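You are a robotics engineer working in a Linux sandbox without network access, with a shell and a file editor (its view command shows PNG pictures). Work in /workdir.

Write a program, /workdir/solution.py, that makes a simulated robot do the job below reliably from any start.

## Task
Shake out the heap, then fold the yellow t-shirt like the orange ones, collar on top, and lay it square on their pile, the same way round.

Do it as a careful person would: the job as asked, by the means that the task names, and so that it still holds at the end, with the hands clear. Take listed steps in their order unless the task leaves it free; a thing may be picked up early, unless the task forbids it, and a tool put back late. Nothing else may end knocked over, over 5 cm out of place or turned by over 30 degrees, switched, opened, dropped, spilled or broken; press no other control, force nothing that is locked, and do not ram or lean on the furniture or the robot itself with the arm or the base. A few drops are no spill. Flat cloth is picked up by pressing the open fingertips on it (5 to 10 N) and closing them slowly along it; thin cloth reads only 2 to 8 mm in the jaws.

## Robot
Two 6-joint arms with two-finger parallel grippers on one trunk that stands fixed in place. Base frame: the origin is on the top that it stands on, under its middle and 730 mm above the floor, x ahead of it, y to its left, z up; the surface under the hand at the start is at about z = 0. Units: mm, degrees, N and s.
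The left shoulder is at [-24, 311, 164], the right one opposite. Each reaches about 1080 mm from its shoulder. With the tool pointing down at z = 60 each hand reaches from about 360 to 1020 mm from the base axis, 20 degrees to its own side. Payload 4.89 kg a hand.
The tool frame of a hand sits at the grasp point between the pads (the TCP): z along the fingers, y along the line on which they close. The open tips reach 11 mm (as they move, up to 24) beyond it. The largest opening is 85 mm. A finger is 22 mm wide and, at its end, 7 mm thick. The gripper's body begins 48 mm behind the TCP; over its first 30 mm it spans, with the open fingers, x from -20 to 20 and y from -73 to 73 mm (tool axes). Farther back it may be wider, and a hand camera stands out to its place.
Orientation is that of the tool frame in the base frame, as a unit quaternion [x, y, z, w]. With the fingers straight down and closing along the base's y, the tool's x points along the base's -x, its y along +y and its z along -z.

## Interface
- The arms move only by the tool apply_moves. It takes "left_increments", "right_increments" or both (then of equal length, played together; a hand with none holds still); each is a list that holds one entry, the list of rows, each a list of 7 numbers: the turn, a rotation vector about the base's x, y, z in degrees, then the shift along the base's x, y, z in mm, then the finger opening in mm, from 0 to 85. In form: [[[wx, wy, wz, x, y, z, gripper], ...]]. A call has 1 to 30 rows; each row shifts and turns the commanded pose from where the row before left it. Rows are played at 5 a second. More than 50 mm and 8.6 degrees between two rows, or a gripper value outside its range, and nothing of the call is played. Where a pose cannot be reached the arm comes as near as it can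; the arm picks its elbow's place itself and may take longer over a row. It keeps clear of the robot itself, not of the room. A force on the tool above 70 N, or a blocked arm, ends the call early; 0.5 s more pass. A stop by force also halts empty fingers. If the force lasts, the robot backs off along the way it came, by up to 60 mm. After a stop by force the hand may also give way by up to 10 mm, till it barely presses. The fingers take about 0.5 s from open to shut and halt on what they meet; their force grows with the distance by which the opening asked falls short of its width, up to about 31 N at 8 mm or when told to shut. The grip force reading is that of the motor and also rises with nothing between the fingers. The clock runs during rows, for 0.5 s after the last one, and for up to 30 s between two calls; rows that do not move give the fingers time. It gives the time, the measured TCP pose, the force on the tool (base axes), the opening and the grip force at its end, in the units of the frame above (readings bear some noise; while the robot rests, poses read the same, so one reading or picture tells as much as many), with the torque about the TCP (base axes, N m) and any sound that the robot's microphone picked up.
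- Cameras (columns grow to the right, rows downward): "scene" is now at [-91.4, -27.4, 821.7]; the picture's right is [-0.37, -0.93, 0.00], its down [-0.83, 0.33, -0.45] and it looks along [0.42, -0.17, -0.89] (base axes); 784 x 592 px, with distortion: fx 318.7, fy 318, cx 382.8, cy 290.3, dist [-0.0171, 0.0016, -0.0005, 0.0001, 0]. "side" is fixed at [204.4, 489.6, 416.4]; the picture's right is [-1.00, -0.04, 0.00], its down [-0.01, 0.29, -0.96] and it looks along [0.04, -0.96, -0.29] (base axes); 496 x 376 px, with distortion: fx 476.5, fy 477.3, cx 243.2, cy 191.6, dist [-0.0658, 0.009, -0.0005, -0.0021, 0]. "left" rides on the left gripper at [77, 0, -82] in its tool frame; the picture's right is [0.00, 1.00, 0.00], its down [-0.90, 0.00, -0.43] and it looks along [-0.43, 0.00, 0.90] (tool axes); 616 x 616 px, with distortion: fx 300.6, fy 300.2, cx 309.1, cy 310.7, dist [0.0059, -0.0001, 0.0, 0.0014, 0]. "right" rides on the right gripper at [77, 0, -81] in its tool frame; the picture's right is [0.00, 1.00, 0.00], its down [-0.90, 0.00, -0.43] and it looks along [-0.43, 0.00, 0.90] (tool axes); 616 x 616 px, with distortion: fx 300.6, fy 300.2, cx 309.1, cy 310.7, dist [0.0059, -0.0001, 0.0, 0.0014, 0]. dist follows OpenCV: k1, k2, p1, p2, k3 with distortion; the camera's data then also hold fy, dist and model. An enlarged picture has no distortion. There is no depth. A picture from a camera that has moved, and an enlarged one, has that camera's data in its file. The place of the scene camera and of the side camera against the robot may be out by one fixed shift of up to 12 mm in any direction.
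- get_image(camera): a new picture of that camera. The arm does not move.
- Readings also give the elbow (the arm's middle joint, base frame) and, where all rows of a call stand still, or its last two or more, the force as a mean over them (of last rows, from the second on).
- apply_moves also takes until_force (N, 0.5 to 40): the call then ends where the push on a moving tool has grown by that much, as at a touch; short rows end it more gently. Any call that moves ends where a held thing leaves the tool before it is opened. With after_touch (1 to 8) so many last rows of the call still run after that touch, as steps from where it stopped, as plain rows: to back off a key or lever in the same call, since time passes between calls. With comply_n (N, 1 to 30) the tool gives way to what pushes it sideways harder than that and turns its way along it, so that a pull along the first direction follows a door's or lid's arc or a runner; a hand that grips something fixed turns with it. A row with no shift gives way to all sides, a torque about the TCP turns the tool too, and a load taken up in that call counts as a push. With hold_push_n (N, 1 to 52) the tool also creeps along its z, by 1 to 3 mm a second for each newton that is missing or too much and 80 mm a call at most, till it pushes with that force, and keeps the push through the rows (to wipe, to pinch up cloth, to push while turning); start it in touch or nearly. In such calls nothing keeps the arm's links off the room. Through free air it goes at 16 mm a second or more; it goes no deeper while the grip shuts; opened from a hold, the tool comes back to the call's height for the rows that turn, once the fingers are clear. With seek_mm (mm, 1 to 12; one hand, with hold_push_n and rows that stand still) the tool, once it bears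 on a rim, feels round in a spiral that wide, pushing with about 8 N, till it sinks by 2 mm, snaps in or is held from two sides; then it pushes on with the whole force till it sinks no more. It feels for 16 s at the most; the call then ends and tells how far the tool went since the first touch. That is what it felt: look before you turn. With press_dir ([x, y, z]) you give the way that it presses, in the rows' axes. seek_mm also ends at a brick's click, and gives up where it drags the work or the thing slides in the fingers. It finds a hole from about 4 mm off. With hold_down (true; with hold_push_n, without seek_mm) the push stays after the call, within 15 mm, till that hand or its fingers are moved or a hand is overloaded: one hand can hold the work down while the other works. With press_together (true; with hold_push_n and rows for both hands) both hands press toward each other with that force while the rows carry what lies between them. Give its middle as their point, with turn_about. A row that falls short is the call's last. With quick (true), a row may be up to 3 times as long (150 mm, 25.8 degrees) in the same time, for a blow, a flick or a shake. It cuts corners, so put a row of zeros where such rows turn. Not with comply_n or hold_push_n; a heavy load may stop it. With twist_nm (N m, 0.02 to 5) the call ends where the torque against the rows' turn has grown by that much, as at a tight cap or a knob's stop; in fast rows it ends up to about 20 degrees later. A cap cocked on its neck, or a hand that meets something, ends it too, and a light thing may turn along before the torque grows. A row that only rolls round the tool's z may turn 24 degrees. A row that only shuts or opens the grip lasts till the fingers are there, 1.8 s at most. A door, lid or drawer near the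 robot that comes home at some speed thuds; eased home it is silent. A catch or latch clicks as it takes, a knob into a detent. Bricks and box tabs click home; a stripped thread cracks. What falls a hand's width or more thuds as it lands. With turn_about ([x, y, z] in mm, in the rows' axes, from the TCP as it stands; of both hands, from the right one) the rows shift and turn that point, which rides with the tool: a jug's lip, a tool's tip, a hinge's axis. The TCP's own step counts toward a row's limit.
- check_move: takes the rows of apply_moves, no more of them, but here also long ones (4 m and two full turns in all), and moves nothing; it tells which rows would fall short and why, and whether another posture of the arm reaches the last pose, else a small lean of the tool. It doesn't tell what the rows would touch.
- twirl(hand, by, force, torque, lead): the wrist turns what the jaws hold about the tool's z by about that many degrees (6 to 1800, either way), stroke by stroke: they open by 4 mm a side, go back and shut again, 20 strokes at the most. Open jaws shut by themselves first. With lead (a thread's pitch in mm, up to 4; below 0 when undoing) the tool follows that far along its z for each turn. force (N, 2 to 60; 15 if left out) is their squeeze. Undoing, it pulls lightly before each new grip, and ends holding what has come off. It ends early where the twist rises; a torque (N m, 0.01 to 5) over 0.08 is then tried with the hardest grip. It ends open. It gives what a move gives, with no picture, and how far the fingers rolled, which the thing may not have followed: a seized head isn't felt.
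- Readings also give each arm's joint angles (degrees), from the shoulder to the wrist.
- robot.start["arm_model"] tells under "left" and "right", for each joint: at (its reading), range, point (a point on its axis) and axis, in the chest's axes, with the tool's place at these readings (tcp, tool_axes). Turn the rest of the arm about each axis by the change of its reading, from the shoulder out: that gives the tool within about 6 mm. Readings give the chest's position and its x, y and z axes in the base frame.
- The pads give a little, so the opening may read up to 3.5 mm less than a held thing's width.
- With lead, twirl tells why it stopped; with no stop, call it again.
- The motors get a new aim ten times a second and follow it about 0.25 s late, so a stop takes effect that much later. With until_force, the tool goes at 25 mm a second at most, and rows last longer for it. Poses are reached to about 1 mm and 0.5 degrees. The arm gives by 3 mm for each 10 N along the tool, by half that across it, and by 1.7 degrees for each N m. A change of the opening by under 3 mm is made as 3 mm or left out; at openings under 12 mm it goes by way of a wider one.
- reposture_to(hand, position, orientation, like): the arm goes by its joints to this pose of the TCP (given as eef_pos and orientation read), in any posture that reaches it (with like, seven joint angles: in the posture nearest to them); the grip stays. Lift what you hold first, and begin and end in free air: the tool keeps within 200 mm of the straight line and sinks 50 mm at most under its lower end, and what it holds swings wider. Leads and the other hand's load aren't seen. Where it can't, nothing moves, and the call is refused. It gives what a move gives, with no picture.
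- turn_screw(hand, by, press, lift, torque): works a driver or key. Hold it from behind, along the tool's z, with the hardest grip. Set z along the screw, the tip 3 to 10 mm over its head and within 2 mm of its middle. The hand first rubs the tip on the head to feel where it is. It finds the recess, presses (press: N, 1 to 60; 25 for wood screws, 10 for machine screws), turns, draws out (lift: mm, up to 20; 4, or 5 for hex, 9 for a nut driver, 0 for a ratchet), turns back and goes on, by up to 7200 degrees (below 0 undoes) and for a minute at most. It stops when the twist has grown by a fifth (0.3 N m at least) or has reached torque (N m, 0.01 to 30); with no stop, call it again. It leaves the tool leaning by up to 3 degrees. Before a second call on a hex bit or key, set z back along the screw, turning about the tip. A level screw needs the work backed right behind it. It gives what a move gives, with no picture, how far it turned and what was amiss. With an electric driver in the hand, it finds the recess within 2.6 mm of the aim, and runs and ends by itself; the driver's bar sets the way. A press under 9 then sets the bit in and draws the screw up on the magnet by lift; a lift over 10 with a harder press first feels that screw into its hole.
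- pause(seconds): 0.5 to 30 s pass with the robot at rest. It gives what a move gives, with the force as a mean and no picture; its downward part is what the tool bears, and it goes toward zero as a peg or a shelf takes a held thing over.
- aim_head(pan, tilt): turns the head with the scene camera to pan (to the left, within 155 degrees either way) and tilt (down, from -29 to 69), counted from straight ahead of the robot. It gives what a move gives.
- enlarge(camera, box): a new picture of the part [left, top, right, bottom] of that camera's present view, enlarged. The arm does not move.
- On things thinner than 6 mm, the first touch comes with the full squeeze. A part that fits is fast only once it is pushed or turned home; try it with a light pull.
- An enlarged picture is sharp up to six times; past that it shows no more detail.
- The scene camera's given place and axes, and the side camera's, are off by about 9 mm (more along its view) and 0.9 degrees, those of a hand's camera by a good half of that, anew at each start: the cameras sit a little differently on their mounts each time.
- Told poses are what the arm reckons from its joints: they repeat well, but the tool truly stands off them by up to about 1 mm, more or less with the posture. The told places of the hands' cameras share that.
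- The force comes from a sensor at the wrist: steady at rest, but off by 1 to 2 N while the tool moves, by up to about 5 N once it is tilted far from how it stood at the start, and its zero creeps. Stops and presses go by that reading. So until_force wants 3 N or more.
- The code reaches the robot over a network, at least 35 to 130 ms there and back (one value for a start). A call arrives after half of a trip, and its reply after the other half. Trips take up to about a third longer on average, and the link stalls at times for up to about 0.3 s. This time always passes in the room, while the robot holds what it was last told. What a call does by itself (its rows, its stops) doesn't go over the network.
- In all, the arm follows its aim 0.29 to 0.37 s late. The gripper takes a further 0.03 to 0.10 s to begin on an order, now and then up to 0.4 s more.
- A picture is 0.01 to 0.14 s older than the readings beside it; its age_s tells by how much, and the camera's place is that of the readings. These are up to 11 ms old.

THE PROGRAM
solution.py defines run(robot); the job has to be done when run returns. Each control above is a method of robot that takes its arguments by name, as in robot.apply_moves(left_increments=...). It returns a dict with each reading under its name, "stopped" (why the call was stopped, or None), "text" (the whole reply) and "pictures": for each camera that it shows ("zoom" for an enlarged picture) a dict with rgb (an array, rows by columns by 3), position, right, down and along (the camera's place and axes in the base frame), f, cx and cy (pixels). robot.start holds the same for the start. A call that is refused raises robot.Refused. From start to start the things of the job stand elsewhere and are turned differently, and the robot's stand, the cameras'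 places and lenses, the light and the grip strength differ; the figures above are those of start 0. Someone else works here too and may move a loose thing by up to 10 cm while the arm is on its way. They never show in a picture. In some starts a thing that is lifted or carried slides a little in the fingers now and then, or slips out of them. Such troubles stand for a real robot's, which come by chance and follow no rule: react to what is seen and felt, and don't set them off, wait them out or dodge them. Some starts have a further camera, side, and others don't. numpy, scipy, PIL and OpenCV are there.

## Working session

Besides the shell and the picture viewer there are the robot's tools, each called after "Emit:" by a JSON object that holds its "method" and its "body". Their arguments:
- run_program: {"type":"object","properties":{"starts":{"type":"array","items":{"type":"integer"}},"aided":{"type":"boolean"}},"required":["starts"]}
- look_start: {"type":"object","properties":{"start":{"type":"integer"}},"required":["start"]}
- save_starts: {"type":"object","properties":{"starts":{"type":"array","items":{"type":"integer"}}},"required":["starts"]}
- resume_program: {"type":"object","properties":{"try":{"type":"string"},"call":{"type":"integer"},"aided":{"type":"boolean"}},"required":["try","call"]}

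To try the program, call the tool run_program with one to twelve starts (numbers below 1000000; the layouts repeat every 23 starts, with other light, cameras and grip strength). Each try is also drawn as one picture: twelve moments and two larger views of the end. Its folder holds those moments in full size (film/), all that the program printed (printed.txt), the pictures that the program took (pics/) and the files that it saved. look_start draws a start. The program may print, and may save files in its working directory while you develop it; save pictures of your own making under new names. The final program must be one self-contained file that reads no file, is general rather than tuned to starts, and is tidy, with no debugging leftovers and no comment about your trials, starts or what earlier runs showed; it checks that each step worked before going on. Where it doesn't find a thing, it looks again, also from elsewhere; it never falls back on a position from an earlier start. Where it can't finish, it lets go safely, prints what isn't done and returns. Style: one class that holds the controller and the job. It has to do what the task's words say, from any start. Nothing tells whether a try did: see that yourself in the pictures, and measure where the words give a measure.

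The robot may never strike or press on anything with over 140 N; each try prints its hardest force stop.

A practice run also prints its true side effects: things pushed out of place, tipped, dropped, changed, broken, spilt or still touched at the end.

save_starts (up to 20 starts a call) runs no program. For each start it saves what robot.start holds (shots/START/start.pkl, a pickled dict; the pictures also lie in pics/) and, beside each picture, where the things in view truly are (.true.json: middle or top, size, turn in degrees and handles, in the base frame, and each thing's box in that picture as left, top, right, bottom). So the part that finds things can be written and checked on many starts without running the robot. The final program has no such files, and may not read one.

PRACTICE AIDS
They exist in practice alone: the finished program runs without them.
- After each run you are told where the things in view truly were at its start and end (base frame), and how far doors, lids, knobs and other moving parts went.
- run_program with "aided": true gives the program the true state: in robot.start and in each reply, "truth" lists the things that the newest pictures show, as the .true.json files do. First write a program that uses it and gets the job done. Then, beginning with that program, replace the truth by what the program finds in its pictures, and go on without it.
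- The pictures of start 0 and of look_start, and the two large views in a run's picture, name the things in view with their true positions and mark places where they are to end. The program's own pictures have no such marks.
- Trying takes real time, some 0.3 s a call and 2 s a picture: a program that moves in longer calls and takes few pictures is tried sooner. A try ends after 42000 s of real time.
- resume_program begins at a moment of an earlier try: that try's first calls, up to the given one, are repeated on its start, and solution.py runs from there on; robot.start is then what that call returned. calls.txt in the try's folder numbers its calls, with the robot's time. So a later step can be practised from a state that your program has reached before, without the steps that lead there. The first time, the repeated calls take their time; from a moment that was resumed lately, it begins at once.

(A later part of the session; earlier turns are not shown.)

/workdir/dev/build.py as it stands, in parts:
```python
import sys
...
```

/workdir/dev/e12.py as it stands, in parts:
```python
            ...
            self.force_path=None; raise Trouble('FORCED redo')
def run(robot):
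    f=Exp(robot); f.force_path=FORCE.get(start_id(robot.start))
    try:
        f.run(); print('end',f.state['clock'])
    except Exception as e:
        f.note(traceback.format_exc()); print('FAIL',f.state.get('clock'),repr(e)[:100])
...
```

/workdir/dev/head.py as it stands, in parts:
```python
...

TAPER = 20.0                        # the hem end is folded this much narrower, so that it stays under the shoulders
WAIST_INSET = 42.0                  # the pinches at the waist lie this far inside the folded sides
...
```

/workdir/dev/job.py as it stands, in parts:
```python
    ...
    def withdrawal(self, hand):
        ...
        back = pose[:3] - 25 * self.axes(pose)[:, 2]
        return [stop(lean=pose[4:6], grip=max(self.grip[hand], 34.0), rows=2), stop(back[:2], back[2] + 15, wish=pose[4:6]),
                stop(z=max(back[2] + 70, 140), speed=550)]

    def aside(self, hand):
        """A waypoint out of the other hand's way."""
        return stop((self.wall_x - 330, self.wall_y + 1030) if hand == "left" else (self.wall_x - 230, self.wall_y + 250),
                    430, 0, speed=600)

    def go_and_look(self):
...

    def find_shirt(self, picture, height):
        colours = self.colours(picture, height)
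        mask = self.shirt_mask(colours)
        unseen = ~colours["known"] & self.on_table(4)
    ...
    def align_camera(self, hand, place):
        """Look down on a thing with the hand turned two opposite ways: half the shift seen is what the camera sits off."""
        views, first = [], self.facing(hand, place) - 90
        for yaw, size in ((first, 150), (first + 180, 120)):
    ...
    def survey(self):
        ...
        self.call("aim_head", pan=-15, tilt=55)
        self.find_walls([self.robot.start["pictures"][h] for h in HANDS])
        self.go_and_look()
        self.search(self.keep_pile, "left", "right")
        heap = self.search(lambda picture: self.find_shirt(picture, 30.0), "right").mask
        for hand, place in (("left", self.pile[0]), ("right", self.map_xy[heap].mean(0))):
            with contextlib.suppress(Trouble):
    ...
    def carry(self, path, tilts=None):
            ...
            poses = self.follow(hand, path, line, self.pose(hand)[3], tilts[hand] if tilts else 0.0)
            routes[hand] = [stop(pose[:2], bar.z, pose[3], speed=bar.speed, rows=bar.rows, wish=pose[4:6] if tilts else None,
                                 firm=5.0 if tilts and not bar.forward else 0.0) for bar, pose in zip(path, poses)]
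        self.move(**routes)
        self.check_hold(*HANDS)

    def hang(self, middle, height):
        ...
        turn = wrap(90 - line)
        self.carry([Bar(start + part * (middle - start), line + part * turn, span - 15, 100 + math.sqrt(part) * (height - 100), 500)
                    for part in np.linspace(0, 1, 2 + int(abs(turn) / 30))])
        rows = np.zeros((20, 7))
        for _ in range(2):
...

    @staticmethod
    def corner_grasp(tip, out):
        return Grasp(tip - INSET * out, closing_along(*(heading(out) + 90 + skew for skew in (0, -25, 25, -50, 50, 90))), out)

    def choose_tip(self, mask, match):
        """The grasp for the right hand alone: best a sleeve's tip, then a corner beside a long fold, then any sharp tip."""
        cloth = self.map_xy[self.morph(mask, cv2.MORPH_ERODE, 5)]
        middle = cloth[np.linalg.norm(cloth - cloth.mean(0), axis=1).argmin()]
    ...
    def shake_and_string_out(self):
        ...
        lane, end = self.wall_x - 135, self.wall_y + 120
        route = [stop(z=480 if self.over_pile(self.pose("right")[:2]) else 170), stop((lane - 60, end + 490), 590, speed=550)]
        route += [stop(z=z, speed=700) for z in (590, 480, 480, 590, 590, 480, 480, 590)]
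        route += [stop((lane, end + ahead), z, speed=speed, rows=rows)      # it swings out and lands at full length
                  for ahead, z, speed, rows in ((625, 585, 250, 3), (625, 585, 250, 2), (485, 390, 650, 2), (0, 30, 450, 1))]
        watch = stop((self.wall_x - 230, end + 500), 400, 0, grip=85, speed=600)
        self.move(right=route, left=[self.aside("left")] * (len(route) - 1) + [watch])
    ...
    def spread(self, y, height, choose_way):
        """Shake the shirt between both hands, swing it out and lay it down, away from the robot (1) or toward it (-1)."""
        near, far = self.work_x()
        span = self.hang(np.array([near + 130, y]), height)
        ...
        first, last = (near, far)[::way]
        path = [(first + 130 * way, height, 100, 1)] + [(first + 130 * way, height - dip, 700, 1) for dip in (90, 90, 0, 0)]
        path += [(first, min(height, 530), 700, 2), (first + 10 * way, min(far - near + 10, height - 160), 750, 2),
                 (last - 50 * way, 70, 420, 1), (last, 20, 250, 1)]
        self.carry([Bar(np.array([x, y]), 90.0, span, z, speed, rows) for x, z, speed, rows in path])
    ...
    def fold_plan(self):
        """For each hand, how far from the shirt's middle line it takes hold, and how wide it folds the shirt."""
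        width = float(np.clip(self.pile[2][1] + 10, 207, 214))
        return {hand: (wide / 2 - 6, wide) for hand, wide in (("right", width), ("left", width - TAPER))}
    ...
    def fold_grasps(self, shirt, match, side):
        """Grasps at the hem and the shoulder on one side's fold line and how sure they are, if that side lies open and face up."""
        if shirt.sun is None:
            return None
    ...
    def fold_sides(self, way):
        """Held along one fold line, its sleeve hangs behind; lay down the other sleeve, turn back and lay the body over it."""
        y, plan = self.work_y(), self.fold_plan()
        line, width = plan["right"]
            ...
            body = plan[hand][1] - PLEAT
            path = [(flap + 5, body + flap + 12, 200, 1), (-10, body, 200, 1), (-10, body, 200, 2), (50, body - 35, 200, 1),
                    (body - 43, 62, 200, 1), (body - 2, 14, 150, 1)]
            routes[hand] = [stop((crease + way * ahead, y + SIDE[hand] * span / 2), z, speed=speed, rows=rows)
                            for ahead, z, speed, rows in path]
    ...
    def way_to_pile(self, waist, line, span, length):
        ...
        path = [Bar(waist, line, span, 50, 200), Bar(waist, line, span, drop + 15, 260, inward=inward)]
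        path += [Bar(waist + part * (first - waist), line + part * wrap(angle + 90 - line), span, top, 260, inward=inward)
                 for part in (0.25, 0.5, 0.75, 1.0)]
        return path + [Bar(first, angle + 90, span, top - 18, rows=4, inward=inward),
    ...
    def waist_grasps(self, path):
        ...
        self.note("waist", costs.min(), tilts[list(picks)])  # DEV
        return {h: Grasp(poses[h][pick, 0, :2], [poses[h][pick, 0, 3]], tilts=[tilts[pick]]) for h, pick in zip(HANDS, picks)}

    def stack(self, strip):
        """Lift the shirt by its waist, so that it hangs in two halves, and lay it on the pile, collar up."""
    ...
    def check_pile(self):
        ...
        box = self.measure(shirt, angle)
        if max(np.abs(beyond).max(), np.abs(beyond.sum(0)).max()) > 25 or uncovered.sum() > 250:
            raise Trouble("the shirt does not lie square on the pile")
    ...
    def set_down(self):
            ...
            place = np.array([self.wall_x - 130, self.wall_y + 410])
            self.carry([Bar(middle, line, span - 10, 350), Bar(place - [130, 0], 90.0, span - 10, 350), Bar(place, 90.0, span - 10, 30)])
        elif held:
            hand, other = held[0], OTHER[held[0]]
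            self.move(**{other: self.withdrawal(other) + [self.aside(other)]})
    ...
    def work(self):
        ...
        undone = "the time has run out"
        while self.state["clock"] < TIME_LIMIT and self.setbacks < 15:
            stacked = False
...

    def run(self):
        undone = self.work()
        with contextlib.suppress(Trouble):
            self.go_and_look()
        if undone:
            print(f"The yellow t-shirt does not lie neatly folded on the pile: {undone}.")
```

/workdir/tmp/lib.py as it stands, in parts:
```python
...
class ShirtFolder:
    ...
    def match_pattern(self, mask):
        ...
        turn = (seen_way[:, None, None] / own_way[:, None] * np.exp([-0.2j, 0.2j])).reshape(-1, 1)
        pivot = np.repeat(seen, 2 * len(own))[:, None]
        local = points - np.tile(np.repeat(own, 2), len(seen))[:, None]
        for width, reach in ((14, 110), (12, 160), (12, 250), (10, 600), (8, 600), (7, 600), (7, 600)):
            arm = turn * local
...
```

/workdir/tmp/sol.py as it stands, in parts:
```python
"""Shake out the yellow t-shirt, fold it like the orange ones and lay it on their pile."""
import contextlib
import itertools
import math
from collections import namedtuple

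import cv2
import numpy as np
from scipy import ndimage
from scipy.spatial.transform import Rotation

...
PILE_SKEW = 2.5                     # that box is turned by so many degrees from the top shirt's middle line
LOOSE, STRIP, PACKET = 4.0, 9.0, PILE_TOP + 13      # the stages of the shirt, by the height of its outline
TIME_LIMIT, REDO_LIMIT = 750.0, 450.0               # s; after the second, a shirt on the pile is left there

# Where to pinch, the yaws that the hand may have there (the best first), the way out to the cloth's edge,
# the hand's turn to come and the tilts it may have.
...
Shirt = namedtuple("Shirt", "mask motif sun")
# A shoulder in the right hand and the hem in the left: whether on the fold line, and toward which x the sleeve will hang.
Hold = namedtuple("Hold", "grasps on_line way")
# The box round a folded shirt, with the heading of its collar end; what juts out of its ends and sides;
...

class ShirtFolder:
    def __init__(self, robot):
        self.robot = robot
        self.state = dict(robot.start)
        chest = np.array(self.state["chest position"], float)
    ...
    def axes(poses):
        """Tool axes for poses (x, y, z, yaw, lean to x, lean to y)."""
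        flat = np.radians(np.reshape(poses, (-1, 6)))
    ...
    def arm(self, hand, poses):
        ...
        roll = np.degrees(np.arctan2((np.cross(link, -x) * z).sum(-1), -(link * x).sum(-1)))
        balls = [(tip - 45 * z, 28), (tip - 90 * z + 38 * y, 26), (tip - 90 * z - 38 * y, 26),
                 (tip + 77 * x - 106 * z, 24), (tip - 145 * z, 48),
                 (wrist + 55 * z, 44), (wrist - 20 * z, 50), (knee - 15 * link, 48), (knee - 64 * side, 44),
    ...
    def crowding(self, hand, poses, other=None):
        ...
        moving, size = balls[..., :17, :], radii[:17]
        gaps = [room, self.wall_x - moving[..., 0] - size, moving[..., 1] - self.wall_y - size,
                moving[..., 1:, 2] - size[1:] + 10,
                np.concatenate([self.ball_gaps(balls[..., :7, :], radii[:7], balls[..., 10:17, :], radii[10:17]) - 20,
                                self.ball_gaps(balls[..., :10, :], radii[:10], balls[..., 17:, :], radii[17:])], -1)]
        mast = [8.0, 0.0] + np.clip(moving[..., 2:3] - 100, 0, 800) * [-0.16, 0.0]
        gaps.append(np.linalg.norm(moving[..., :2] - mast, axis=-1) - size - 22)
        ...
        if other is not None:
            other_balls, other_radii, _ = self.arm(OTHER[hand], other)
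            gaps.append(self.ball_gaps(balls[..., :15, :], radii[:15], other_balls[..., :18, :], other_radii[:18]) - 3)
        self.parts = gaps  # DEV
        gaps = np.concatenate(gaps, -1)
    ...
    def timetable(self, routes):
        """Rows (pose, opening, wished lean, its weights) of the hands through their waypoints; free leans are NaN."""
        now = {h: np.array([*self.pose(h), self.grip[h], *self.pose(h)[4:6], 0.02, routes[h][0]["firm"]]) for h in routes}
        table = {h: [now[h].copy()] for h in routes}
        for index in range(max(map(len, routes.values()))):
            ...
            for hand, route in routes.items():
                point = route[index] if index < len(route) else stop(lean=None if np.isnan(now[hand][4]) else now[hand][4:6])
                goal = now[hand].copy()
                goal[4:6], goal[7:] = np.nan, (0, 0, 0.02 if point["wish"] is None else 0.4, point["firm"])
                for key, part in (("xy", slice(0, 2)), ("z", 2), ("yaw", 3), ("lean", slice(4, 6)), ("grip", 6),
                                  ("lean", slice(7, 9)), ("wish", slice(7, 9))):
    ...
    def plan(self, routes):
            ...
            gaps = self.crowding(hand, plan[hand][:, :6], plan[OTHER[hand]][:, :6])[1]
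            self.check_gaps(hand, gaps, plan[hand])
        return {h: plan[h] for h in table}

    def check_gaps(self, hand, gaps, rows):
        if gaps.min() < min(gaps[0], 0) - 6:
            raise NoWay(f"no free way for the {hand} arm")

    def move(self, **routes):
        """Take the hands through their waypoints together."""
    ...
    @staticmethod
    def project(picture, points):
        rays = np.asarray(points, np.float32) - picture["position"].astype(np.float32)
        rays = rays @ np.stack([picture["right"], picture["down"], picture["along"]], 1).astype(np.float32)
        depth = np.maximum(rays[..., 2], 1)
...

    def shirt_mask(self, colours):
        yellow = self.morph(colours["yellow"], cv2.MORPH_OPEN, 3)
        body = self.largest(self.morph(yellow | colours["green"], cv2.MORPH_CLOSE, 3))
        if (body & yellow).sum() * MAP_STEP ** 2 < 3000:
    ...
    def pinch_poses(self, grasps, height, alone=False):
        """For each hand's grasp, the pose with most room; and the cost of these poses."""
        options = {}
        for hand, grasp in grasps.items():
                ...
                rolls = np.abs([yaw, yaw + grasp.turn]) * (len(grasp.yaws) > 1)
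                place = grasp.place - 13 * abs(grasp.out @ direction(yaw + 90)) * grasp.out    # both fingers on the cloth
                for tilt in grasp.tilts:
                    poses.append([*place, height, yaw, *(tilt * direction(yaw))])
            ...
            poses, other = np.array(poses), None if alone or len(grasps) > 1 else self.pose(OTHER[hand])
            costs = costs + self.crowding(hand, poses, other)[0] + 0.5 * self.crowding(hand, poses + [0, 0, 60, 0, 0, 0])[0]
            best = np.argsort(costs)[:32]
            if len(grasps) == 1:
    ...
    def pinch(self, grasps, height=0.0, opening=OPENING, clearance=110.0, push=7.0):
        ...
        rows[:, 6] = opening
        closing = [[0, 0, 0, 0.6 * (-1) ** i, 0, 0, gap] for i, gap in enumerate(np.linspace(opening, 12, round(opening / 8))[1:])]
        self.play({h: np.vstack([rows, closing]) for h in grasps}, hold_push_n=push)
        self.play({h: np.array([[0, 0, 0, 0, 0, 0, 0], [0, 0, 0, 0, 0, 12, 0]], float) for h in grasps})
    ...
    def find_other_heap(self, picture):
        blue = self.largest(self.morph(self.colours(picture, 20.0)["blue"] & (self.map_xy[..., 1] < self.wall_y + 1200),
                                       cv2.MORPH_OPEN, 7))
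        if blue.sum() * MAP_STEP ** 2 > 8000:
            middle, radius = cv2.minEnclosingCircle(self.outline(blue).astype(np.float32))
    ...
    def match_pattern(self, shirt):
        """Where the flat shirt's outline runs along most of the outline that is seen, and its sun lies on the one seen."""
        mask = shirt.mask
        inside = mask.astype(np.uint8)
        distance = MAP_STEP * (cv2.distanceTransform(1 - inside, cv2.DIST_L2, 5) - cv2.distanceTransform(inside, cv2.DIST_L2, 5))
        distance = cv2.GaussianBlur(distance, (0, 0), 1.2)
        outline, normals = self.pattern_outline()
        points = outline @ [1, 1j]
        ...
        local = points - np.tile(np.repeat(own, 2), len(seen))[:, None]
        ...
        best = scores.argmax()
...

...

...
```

View /workdir/tmp/m1.png

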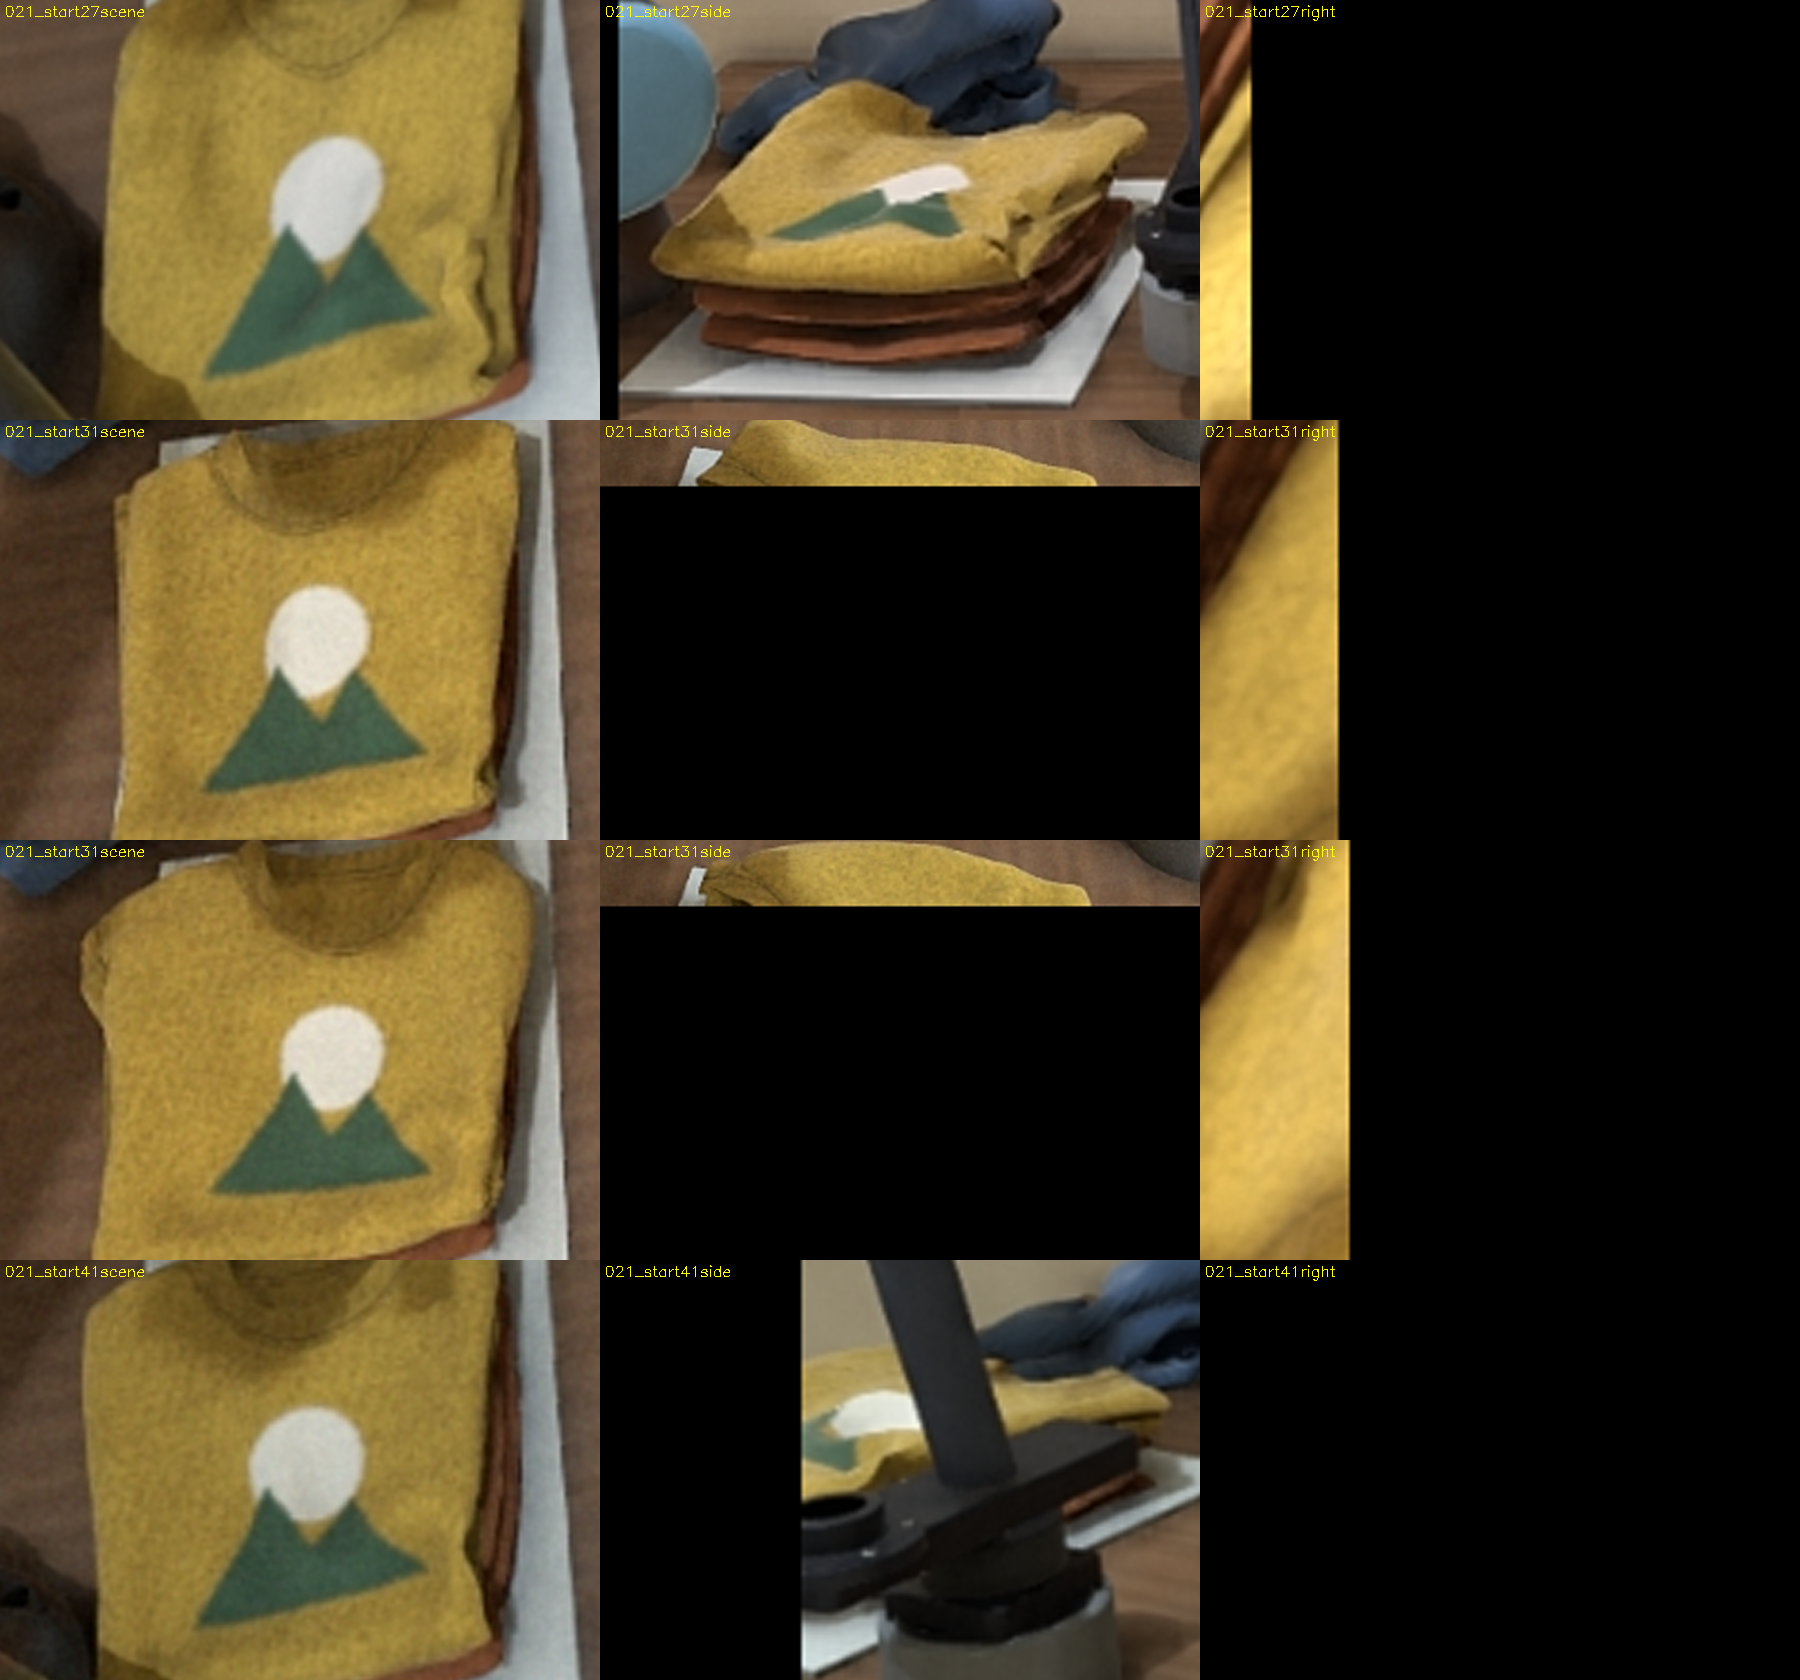

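```bash
cd /workdir; python3 - <<'E'
def sub(f,old,new):
    s=open(f).read(); assert s.count(old)==1,(f,old,s.count(old)); open(f,'w').write(s.replace(old,new))
sub('dev/job.py','np.clip(self.pile[2][1] + 10, 207, 214)','np.clip(self.pile[2][1] + 6, 203, 210)')
sub('dev/head.py','TAPER = 20.0','TAPER = 18.0')
sub('dev/job.py','np.abs(beyond.sum(0)).max()) > 25','np.abs(beyond.sum(0)).max()) > 23')
sub('dev/job.py','''        self.find_walls([self.robot.start["pictures"][h] for h in HANDS])
''','''        try:
            self.find_walls([self.robot.start["pictures"][h] for h in HANDS])
        except Trouble:
            self.search(lambda picture: self.find_walls([picture]), "right")
''')
sub('dev/job.py','''        undone = self.work()
        with contextlib.suppress(Trouble):
            self.go_and_look()
        if undone:
            print(f"The yellow t-shirt does not lie neatly folded on the pile: {undone}.")
''','''        undone = self.work()
        if undone:
            if self.pile:
                with contextlib.suppress(Trouble):
                    self.go_and_look()
            print(f"Not done: the yellow t-shirt does not lie neatly folded on the pile ({undone}).")
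''')
E
grep -h "^pile" runs/021_start*/log.txt | awk '{print $5,$6}' | sort | tr -d '[],' | awk '{printf "%d/%d ",$1,$2}'; echo
python3 dev/build.py tmp/full.py head ctl survey match job; grep -v '# DEV$' tmp/full.py > tmp/final0.py; wc -l tmp/final0.py; awk 'length>120{print FILENAME": "FNR": "length}' tmp/final0.py | wc -l; python3 -m pyflakes tmp/final0.py 2>&1 | head; python3 -m pycodestyle --version
```

```text
216/191 216/194 216/194 216/194 217/194 217/196 217/199 217/197 217/194 218/196 218/197 218/196 218/196 219/197 219/196 219/197 219/197 219/197 221/198 221/198 221/194 221/199 221/198 222/198 222/198 222/200 222/200 222/201 222/199 222/199 222/198 222/199 222/199 223/201 223/199 223/199 223/197 223/200 223/201 223/201 224/201 224/199 224/204 224/201 224/201 224/201 224/201 224/201 224/201 224/201 224/201 224/201 224/201 224/201 224/201 224/201 224/202 225/201 225/201 225/201 225/201 225/201 225/203 225/201 225/201 225/202 226/198 226/202 226/202 226/202 226/201 226/202 226/202 227/203 227/202 227/203 227/202 227/203 227/203 227/203 227/203 227/203 
1147 tmp/final0.py
32
python3.13: No module named pyflakes
python3.13: No module named pycodestyle
```

```bash
cd /workdir; cat > tmp/polish.py <<'E'
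s=open('/workdir/tmp/final0.py').read()
def sub(old,new):
    global s
    assert s.count(old)==1,(old,s.count(old)); s=s.replace(old,new)
sub('''"""Shake out the yellow t-shirt, fold it like the orange ones and lay it on their pile."""
''','''"""Shake out the yellow t-shirt, fold it like the orange ones and lay it on their pile.

Each step begins with a look from above and does what the shirt needs next:
  1. A heap is shaken by one tip after another and laid out by two opposite ends.
  2. A shirt that lies partly open is taken by one side, shaken and laid down face up.
  3. A shirt that lies face up is taken on one fold line and laid down with both sides folded under.
  4. That strip is lifted by its waist, so that it folds in half, and laid on the pile.
A fold that does not measure up is opened and made again.
"""
''')
sub('''# Where to pinch, the yaws''','''# Where to pinch, the yaws''')
sub('''# A shoulder in the right hand and the hem in the left: whether on the fold line, and toward which x the sleeve will hang.
''','''# A shoulder in the right hand and the hem in the left; whether on the fold line; toward which x the sleeve will hang.
''')
sub('''LOOSE, STRIP, PACKET = 4.0, 9.0, PILE_TOP + 13      # the stages of the shirt, by the height of its outline
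TIME_LIMIT, REDO_LIMIT = 750.0, 450.0               # s; after the second, a shirt on the pile is left there
''','''LOOSE, STRIP, PACKET = 4.0, 9.0, PILE_TOP + 13      # the stages of the shirt, by the height of its outline
TIME_LIMIT, REDO_LIMIT = 750.0, 450.0               # s; after the second, a shirt on the pile is left there
MOST_SETBACKS = 15
''')
sub('self.setbacks < 15','self.setbacks < MOST_SETBACKS')
sub('''class ShirtFolder:
    def __init__''','''class ShirtFolder:
    """The controller of both arms and the job. Poses are (x, y, z, yaw, lean to x, lean to y) of the fingertips."""

    def __init__''')
sub('''        """Tool axes for poses (x, y, z, yaw, lean to x, lean to y)."""''','''        """Tool axes for poses."""''')
sub('''        gaps = [room, self.wall_x - moving[..., 0] - size, moving[..., 1] - self.wall_y - size,
                moving[..., 1:, 2] - size[1:] + 10,
                np.concatenate([self.ball_gaps(balls[..., :7, :], radii[:7], balls[..., 10:17, :], radii[10:17]) - 20,
                                self.ball_gaps(balls[..., :10, :], radii[:10], balls[..., 17:, :], radii[17:])], -1)]
''','''        gaps = [room, self.wall_x - moving[..., 0] - size, moving[..., 1] - self.wall_y - size,
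                moving[..., 1:, 2] - size[1:] + 10,
                self.ball_gaps(balls[..., :7, :], radii[:7], balls[..., 10:17, :], radii[10:17]) - 20,
                self.ball_gaps(balls[..., :10, :], radii[:10], balls[..., 17:, :], radii[17:])]
''')
sub('''            other_balls, other_radii, _ = self.arm(OTHER[hand], other)
            gaps.append(self.ball_gaps(balls[..., :15, :], radii[:15], other_balls[..., :18, :], other_radii[:18]) - 3)
''','''            other_balls = self.arm(OTHER[hand], other)[0]
            gaps.append(self.ball_gaps(balls[..., :15, :], radii[:15], other_balls[..., :18, :], radii[:18]) - 3)
''')
sub('''        balls = [(tip - 45 * z, 28), (tip - 90 * z + 38 * y, 26), (tip - 90 * z - 38 * y, 26),
''','''        # From the fingers up: 0-4 the hand and its camera, 5-9 the wrist, 10-14 the forearm and the elbow,
        # 15-16 the upper arm, 17-19 the shoulder and its foot.
        balls = [(tip - 45 * z, 28), (tip - 90 * z + 38 * y, 26), (tip - 90 * z - 38 * y, 26),
''')
sub('''        now = {h: np.array([*self.pose(h), self.grip[h], *self.pose(h)[4:6], 0.02, routes[h][0]["firm"]]) for h in routes}
''','''        now = {h: np.array([*self.pose(h), self.grip[h], *self.pose(h)[4:6], 0.02, route[0]["firm"]])
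               for h, route in routes.items()}
''')
sub('''                point = route[index] if index < len(route) else stop(lean=None if np.isnan(now[hand][4]) else now[hand][4:6])
                goal = now[hand].copy()
''','''                goal = now[hand].copy()
                point = route[index] if index < len(route) else stop(lean=None if np.isnan(goal[4]) else now[hand][4:6])
''')
sub('''            self.check_gaps(hand, gaps, plan[hand])
        return {h: plan[h] for h in table}

    def check_gaps(self, hand, gaps, rows):
        if gaps.min() < min(gaps[0], 0) - 6:
            raise NoWay(f"no free way for the {hand} arm")
''','''            if gaps.min() < min(gaps[0], 0) - 6:
                raise NoWay(f"no free way for the {hand} arm")
        return {h: plan[h] for h in table}
''')
sub('''    def project(picture, points):
''','''    def project(picture, points):
        """Columns and rows of base-frame points in a picture."""
''')
sub('''    def shirt_mask(self, colours):
''','''    def shirt_mask(self, colours):
        """The yellow shirt with its motif in the top view."""
''')
sub('''        """For each hand's grasp, the pose with most room; and the cost of these poses."""
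''','''        """For each hand's grasp, the pose with most room, and their cost; alone, the other arm is left out."""
''')
sub('''                place = grasp.place - 13 * abs(grasp.out @ direction(yaw + 90)) * grasp.out    # both fingers on the cloth
''','''                place = grasp.place - 13 * abs(grasp.out @ direction(yaw + 90)) * grasp.out    # both fingers on cloth
''')
sub('''            costs = costs + self.crowding(hand, poses, other)[0] + 0.5 * self.crowding(hand, poses + [0, 0, 60, 0, 0, 0])[0]
''','''            above = poses + [0, 0, 60, 0, 0, 0]
            costs = costs + self.crowding(hand, poses, other)[0] + 0.5 * self.crowding(hand, above)[0]
''')
sub('''        closing = [[0, 0, 0, 0.6 * (-1) ** i, 0, 0, gap] for i, gap in enumerate(np.linspace(opening, 12, round(opening / 8))[1:])]
''','''        gaps = np.linspace(opening, 12, round(opening / 8))[1:]
        closing = [[0, 0, 0, 0.6 * (-1) ** i, 0, 0, gap] for i, gap in enumerate(gaps)]
''')
sub('''        blue = self.largest(self.morph(self.colours(picture, 20.0)["blue"] & (self.map_xy[..., 1] < self.wall_y + 1200),
                                       cv2.MORPH_OPEN, 7))
''','''        """Note the heap of blue washing as a thing to keep clear of."""
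        blue = self.colours(picture, 20.0)["blue"] & (self.map_xy[..., 1] < self.wall_y + 1200)
        blue = self.largest(self.morph(blue, cv2.MORPH_OPEN, 7))
''')
sub('''        """Where the flat shirt's outline runs along most of the outline that is seen, and its sun lies on the one seen."""
''','''        """Where the flat shirt's outline runs along most of the outline that is seen, with its sun on the one seen."""
''')
sub('''        distance = MAP_STEP * (cv2.distanceTransform(1 - inside, cv2.DIST_L2, 5) - cv2.distanceTransform(inside, cv2.DIST_L2, 5))
        distance = cv2.GaussianBlur(distance, (0, 0), 1.2)
''','''        distance = cv2.distanceTransform(1 - inside, cv2.DIST_L2, 5) - cv2.distanceTransform(inside, cv2.DIST_L2, 5)
        distance = cv2.GaussianBlur(MAP_STEP * distance, (0, 0), 1.2)
''')
sub('''        pivot, turn, fits = self.settle(distance, np.repeat(seen, 2 * len(own))[:, None], turn, local, normals @ [1, 1j],
''','''        pivot = np.repeat(seen, 2 * len(own))[:, None]
        pivot, turn, fits = self.settle(distance, pivot, turn, local, normals @ [1, 1j],
''')
sub('''        return dict(frame=self.frame([origin[best, 0].real, origin[best, 0].imag], np.angle(turn[best, 0], deg=True) + 90),
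                    score=scores[best], points=outline, normals=normals, fits=fits[best] > 0.3, distance=distance)
''','''        return dict(frame=self.complex_frame(origin[best, 0], turn[best, 0]), score=scores[best],
                    points=outline, normals=normals, fits=fits[best] > 0.3, distance=distance)
''')
sub('''        return self.frame([pivot[best, 0].real, pivot[best, 0].imag], np.angle(turn[best, 0], deg=True) + 90), fits[best].mean()
''','''        return self.complex_frame(pivot[best, 0], turn[best, 0]), fits[best].mean()
''')
sub('''    @staticmethod
    def pattern_outline''','''    def complex_frame(self, origin, turn):
        return self.frame([origin.real, origin.imag], np.angle(turn, deg=True) + 90)

    @staticmethod
    def pattern_outline''')
sub('''        """Where a place of the pattern lies by the outline within a box alone: the frame there, and how well it fits."""
''','''        """Where a place of the pattern lies by the outline within a box alone: the frame there and how well it fits."""
''')
sub('''        tips = [(tip, out, seen - np.linalg.norm(tip - origin - corner @ axes) / 260 - 0.15 * (1 - out @ (outward @ axes)))
''','''        place, way = origin + corner @ axes, outward @ axes
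        tips = [(tip, out, seen - np.linalg.norm(tip - place) / 260 - 0.15 * (1 - out @ way))
''')
sub('''        return [stop(lean=pose[4:6], grip=max(self.grip[hand], 34.0), rows=2), stop(back[:2], back[2] + 15, wish=pose[4:6]),
                stop(z=max(back[2] + 70, 140), speed=550)]
''','''        return [stop(lean=pose[4:6], grip=max(self.grip[hand], 34.0), rows=2),
                stop(back[:2], back[2] + 15, wish=pose[4:6]), stop(z=max(back[2] + 70, 140), speed=550)]
''')
sub('''        return stop((self.wall_x - 330, self.wall_y + 1030) if hand == "left" else (self.wall_x - 230, self.wall_y + 250),
                    430, 0, speed=600)
''','''        from_far_wall, from_side_wall = (330, 1030) if hand == "left" else (230, 250)
        return stop((self.wall_x - from_far_wall, self.wall_y + from_side_wall), 430, 0, speed=600)
''')
sub('''    def find_shirt(self, picture, height):
''','''    def find_shirt(self, picture, height):
        """The yellow shirt, with its outline at about this height."""
''')
sub('''        """Look down on a thing with the hand turned two opposite ways: half the shift seen is what the camera sits off."""
''','''        """Look down on a thing with the hand turned two opposite ways: the camera sits off by half the shift seen."""
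''')
sub('''            routes[hand] = [stop(pose[:2], bar.z, pose[3], speed=bar.speed, rows=bar.rows, wish=pose[4:6] if tilts else None,
                                 firm=5.0 if tilts and not bar.forward else 0.0) for bar, pose in zip(path, poses)]
''','''            routes[hand] = [stop(pose[:2], bar.z, pose[3], speed=bar.speed, rows=bar.rows,
                                 wish=pose[4:6] if tilts else None, firm=5.0 if tilts and not bar.forward else 0.0)
                            for bar, pose in zip(path, poses)]
''')
sub('''        self.carry([Bar(start + part * (middle - start), line + part * turn, span - 15, 100 + math.sqrt(part) * (height - 100), 500)
''','''        self.carry([Bar(start + part * (middle - start), line + part * turn, span - 15,
                        100 + math.sqrt(part) * (height - 100), 500)
''')
sub('''        return Grasp(tip - INSET * out, closing_along(*(heading(out) + 90 + skew for skew in (0, -25, 25, -50, 50, 90))), out)
''','''        closings = closing_along(*(heading(out) + 90 + skew for skew in (0, -25, 25, -50, 50, 90)))
        return Grasp(tip - INSET * out, closings, out)
''')
sub('''        """The grasp for the right hand alone: best a sleeve's tip, then a corner beside a long fold, then any sharp tip."""
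''','''        """The grasp for the right hand: best a sleeve's tip, then a corner beside a long fold, then any sharp tip."""
''')
sub('''        route = [stop(z=480 if self.over_pile(self.pose("right")[:2]) else 170), stop((lane - 60, end + 490), 590, speed=550)]
''','''        route = [stop(z=480 if self.over_pile(self.pose("right")[:2]) else 170),
                 stop((lane - 60, end + 490), 590, speed=550)]
''')
sub('''        route += [stop((lane, end + ahead), z, speed=speed, rows=rows)      # it swings out and lands at full length
                  for ahead, z, speed, rows in ((625, 585, 250, 3), (625, 585, 250, 2), (485, 390, 650, 2), (0, 30, 450, 1))]
''','''        swing = (625, 585, 250, 3), (625, 585, 250, 2), (485, 390, 650, 2), (0, 30, 450, 1)     # lands at full length
        route += [stop((lane, end + ahead), z, speed=speed, rows=rows) for ahead, z, speed, rows in swing]
''')
sub('''        """Shake the shirt between both hands, swing it out and lay it down, away from the robot (1) or toward it (-1)."""
''','''        """Shake the shirt between both hands, swing it out and lay it down away from the robot (1) or toward it."""
''')
sub('''        path = [(first + 130 * way, height, 100, 1)] + [(first + 130 * way, height - dip, 700, 1) for dip in (90, 90, 0, 0)]
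''','''        path = [(first + 130 * way, height, 100, 1)]
        path += [(first + 130 * way, height - dip, 700, 1) for dip in (90, 90, 0, 0)]
''')
sub('''        """Grasps at the hem and the shoulder on one side's fold line and how sure they are, if that side lies open and face up."""
''','''        """Grasps at the hem and the shoulder on a side's fold line and how sure they are, if it lies open, face up."""
''')
sub('''        """Held along one fold line, its sleeve hangs behind; lay down the other sleeve, turn back and lay the body over it."""
''','''        """Fold both sides under in one sweep.

        Held along one fold line, that side hangs behind the body. Lay down the other sleeve,
        turn back and lay the body over it.
        """
''')
sub('''            path = [(flap + 5, body + flap + 12, 200, 1), (-10, body, 200, 1), (-10, body, 200, 2), (50, body - 35, 200, 1),
                    (body - 43, 62, 200, 1), (body - 2, 14, 150, 1)]
''','''            path = [(flap + 5, body + flap + 12, 200, 1), (-10, body, 200, 1), (-10, body, 200, 2),
                    (50, body - 35, 200, 1), (body - 43, 62, 200, 1), (body - 2, 14, 150, 1)]
''')
sub('''        path += [Bar(waist + part * (first - waist), line + part * wrap(angle + 90 - line), span, top, 260, inward=inward)
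''','''        turn = wrap(angle + 90 - line)
        path += [Bar(waist + part * (first - waist), line + part * turn, span, top, 260, inward=inward)
''')
sub('''        return {h: Grasp(poses[h][pick, 0, :2], [poses[h][pick, 0, 3]], tilts=[tilts[pick]]) for h, pick in zip(HANDS, picks)}
''','''        return {h: Grasp(poses[h][pick, 0, :2], [poses[h][pick, 0, 3]], tilts=[tilts[pick]])
                for h, pick in zip(HANDS, picks)}
''')
sub('''            self.carry([Bar(middle, line, span - 10, 350), Bar(place - [130, 0], 90.0, span - 10, 350), Bar(place, 90.0, span - 10, 30)])
''','''            self.carry([Bar(middle, line, span - 10, 350), Bar(place - [130, 0], 90.0, span - 10, 350),
                        Bar(place, 90.0, span - 10, 30)])
''')
sub('''                    break
                with contextlib.suppress(Trouble):
                    self.set_down()
''','''                    break
                print(f"Going on from a fresh look: {trouble}.")
                with contextlib.suppress(Trouble):
                    self.set_down()
''')
sub('''    def run(self):
''','''    def run(self):
        """Do the job; if it is not done in the end, let go, take the hands clear and say so."""
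''')
s+='''

def run(robot):
    ShirtFolder(robot).run()
'''
open('/workdir/dev/final.py','w').write(s)
E
python3 tmp/polish.py && awk 'length>120{print FNR": "length": "$0}' dev/final.py; python3 -m py_compile dev/final.py; wc -l dev/final.py; grep -n "note\|DEV\|parts" dev/final.py
python3 - <<'E'
import ast,collections
src=open('/workdir/dev/final.py').read(); t=ast.parse(src)
names=collections.Counter([n.id for n in ast.walk(t) if isinstance(n,ast.Name) and isinstance(n.ctx,ast.Load)]+[n.attr for n in ast.walk(t) if isinstance(n,ast.Attribute) and isinstance(n.ctx,ast.Load)])
for f in ast.walk(t):
    if isinstance(f,ast.FunctionDef):
        if not names[f.name] and f.name not in('__init__',): print('unused def',f.name)
        st={n.id for n in ast.walk(f) if isinstance(n,ast.Name) and isinstance(n.ctx,ast.Store)}|{a.arg for a in f.args.args}
        ld={n.id for n in ast.walk(f) if isinstance(n,ast.Name) and isinstance(n.ctx,ast.Load)}
        if st-ld-{'_','self'}: print(f.name,st-ld-{'_','self'})
for n in t.body:
    if isinstance(n,ast.Assign):
        for x in ast.walk(n):
            if isinstance(x,ast.Name) and isinstance(x.ctx,ast.Store) and not names[x.id]: print('unused const',x.id)
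E
```

```text
616: 121:             fits = ((slope[cells] * normal.conj()).real > 0.85) * np.exp(-(error / width) ** 2) * (np.abs(local) < reach)
898: 121:         """The way to lay down a shirt that hangs by one side: away from the robot if its head sees the motif's hills."""
1187 dev/final.py
```

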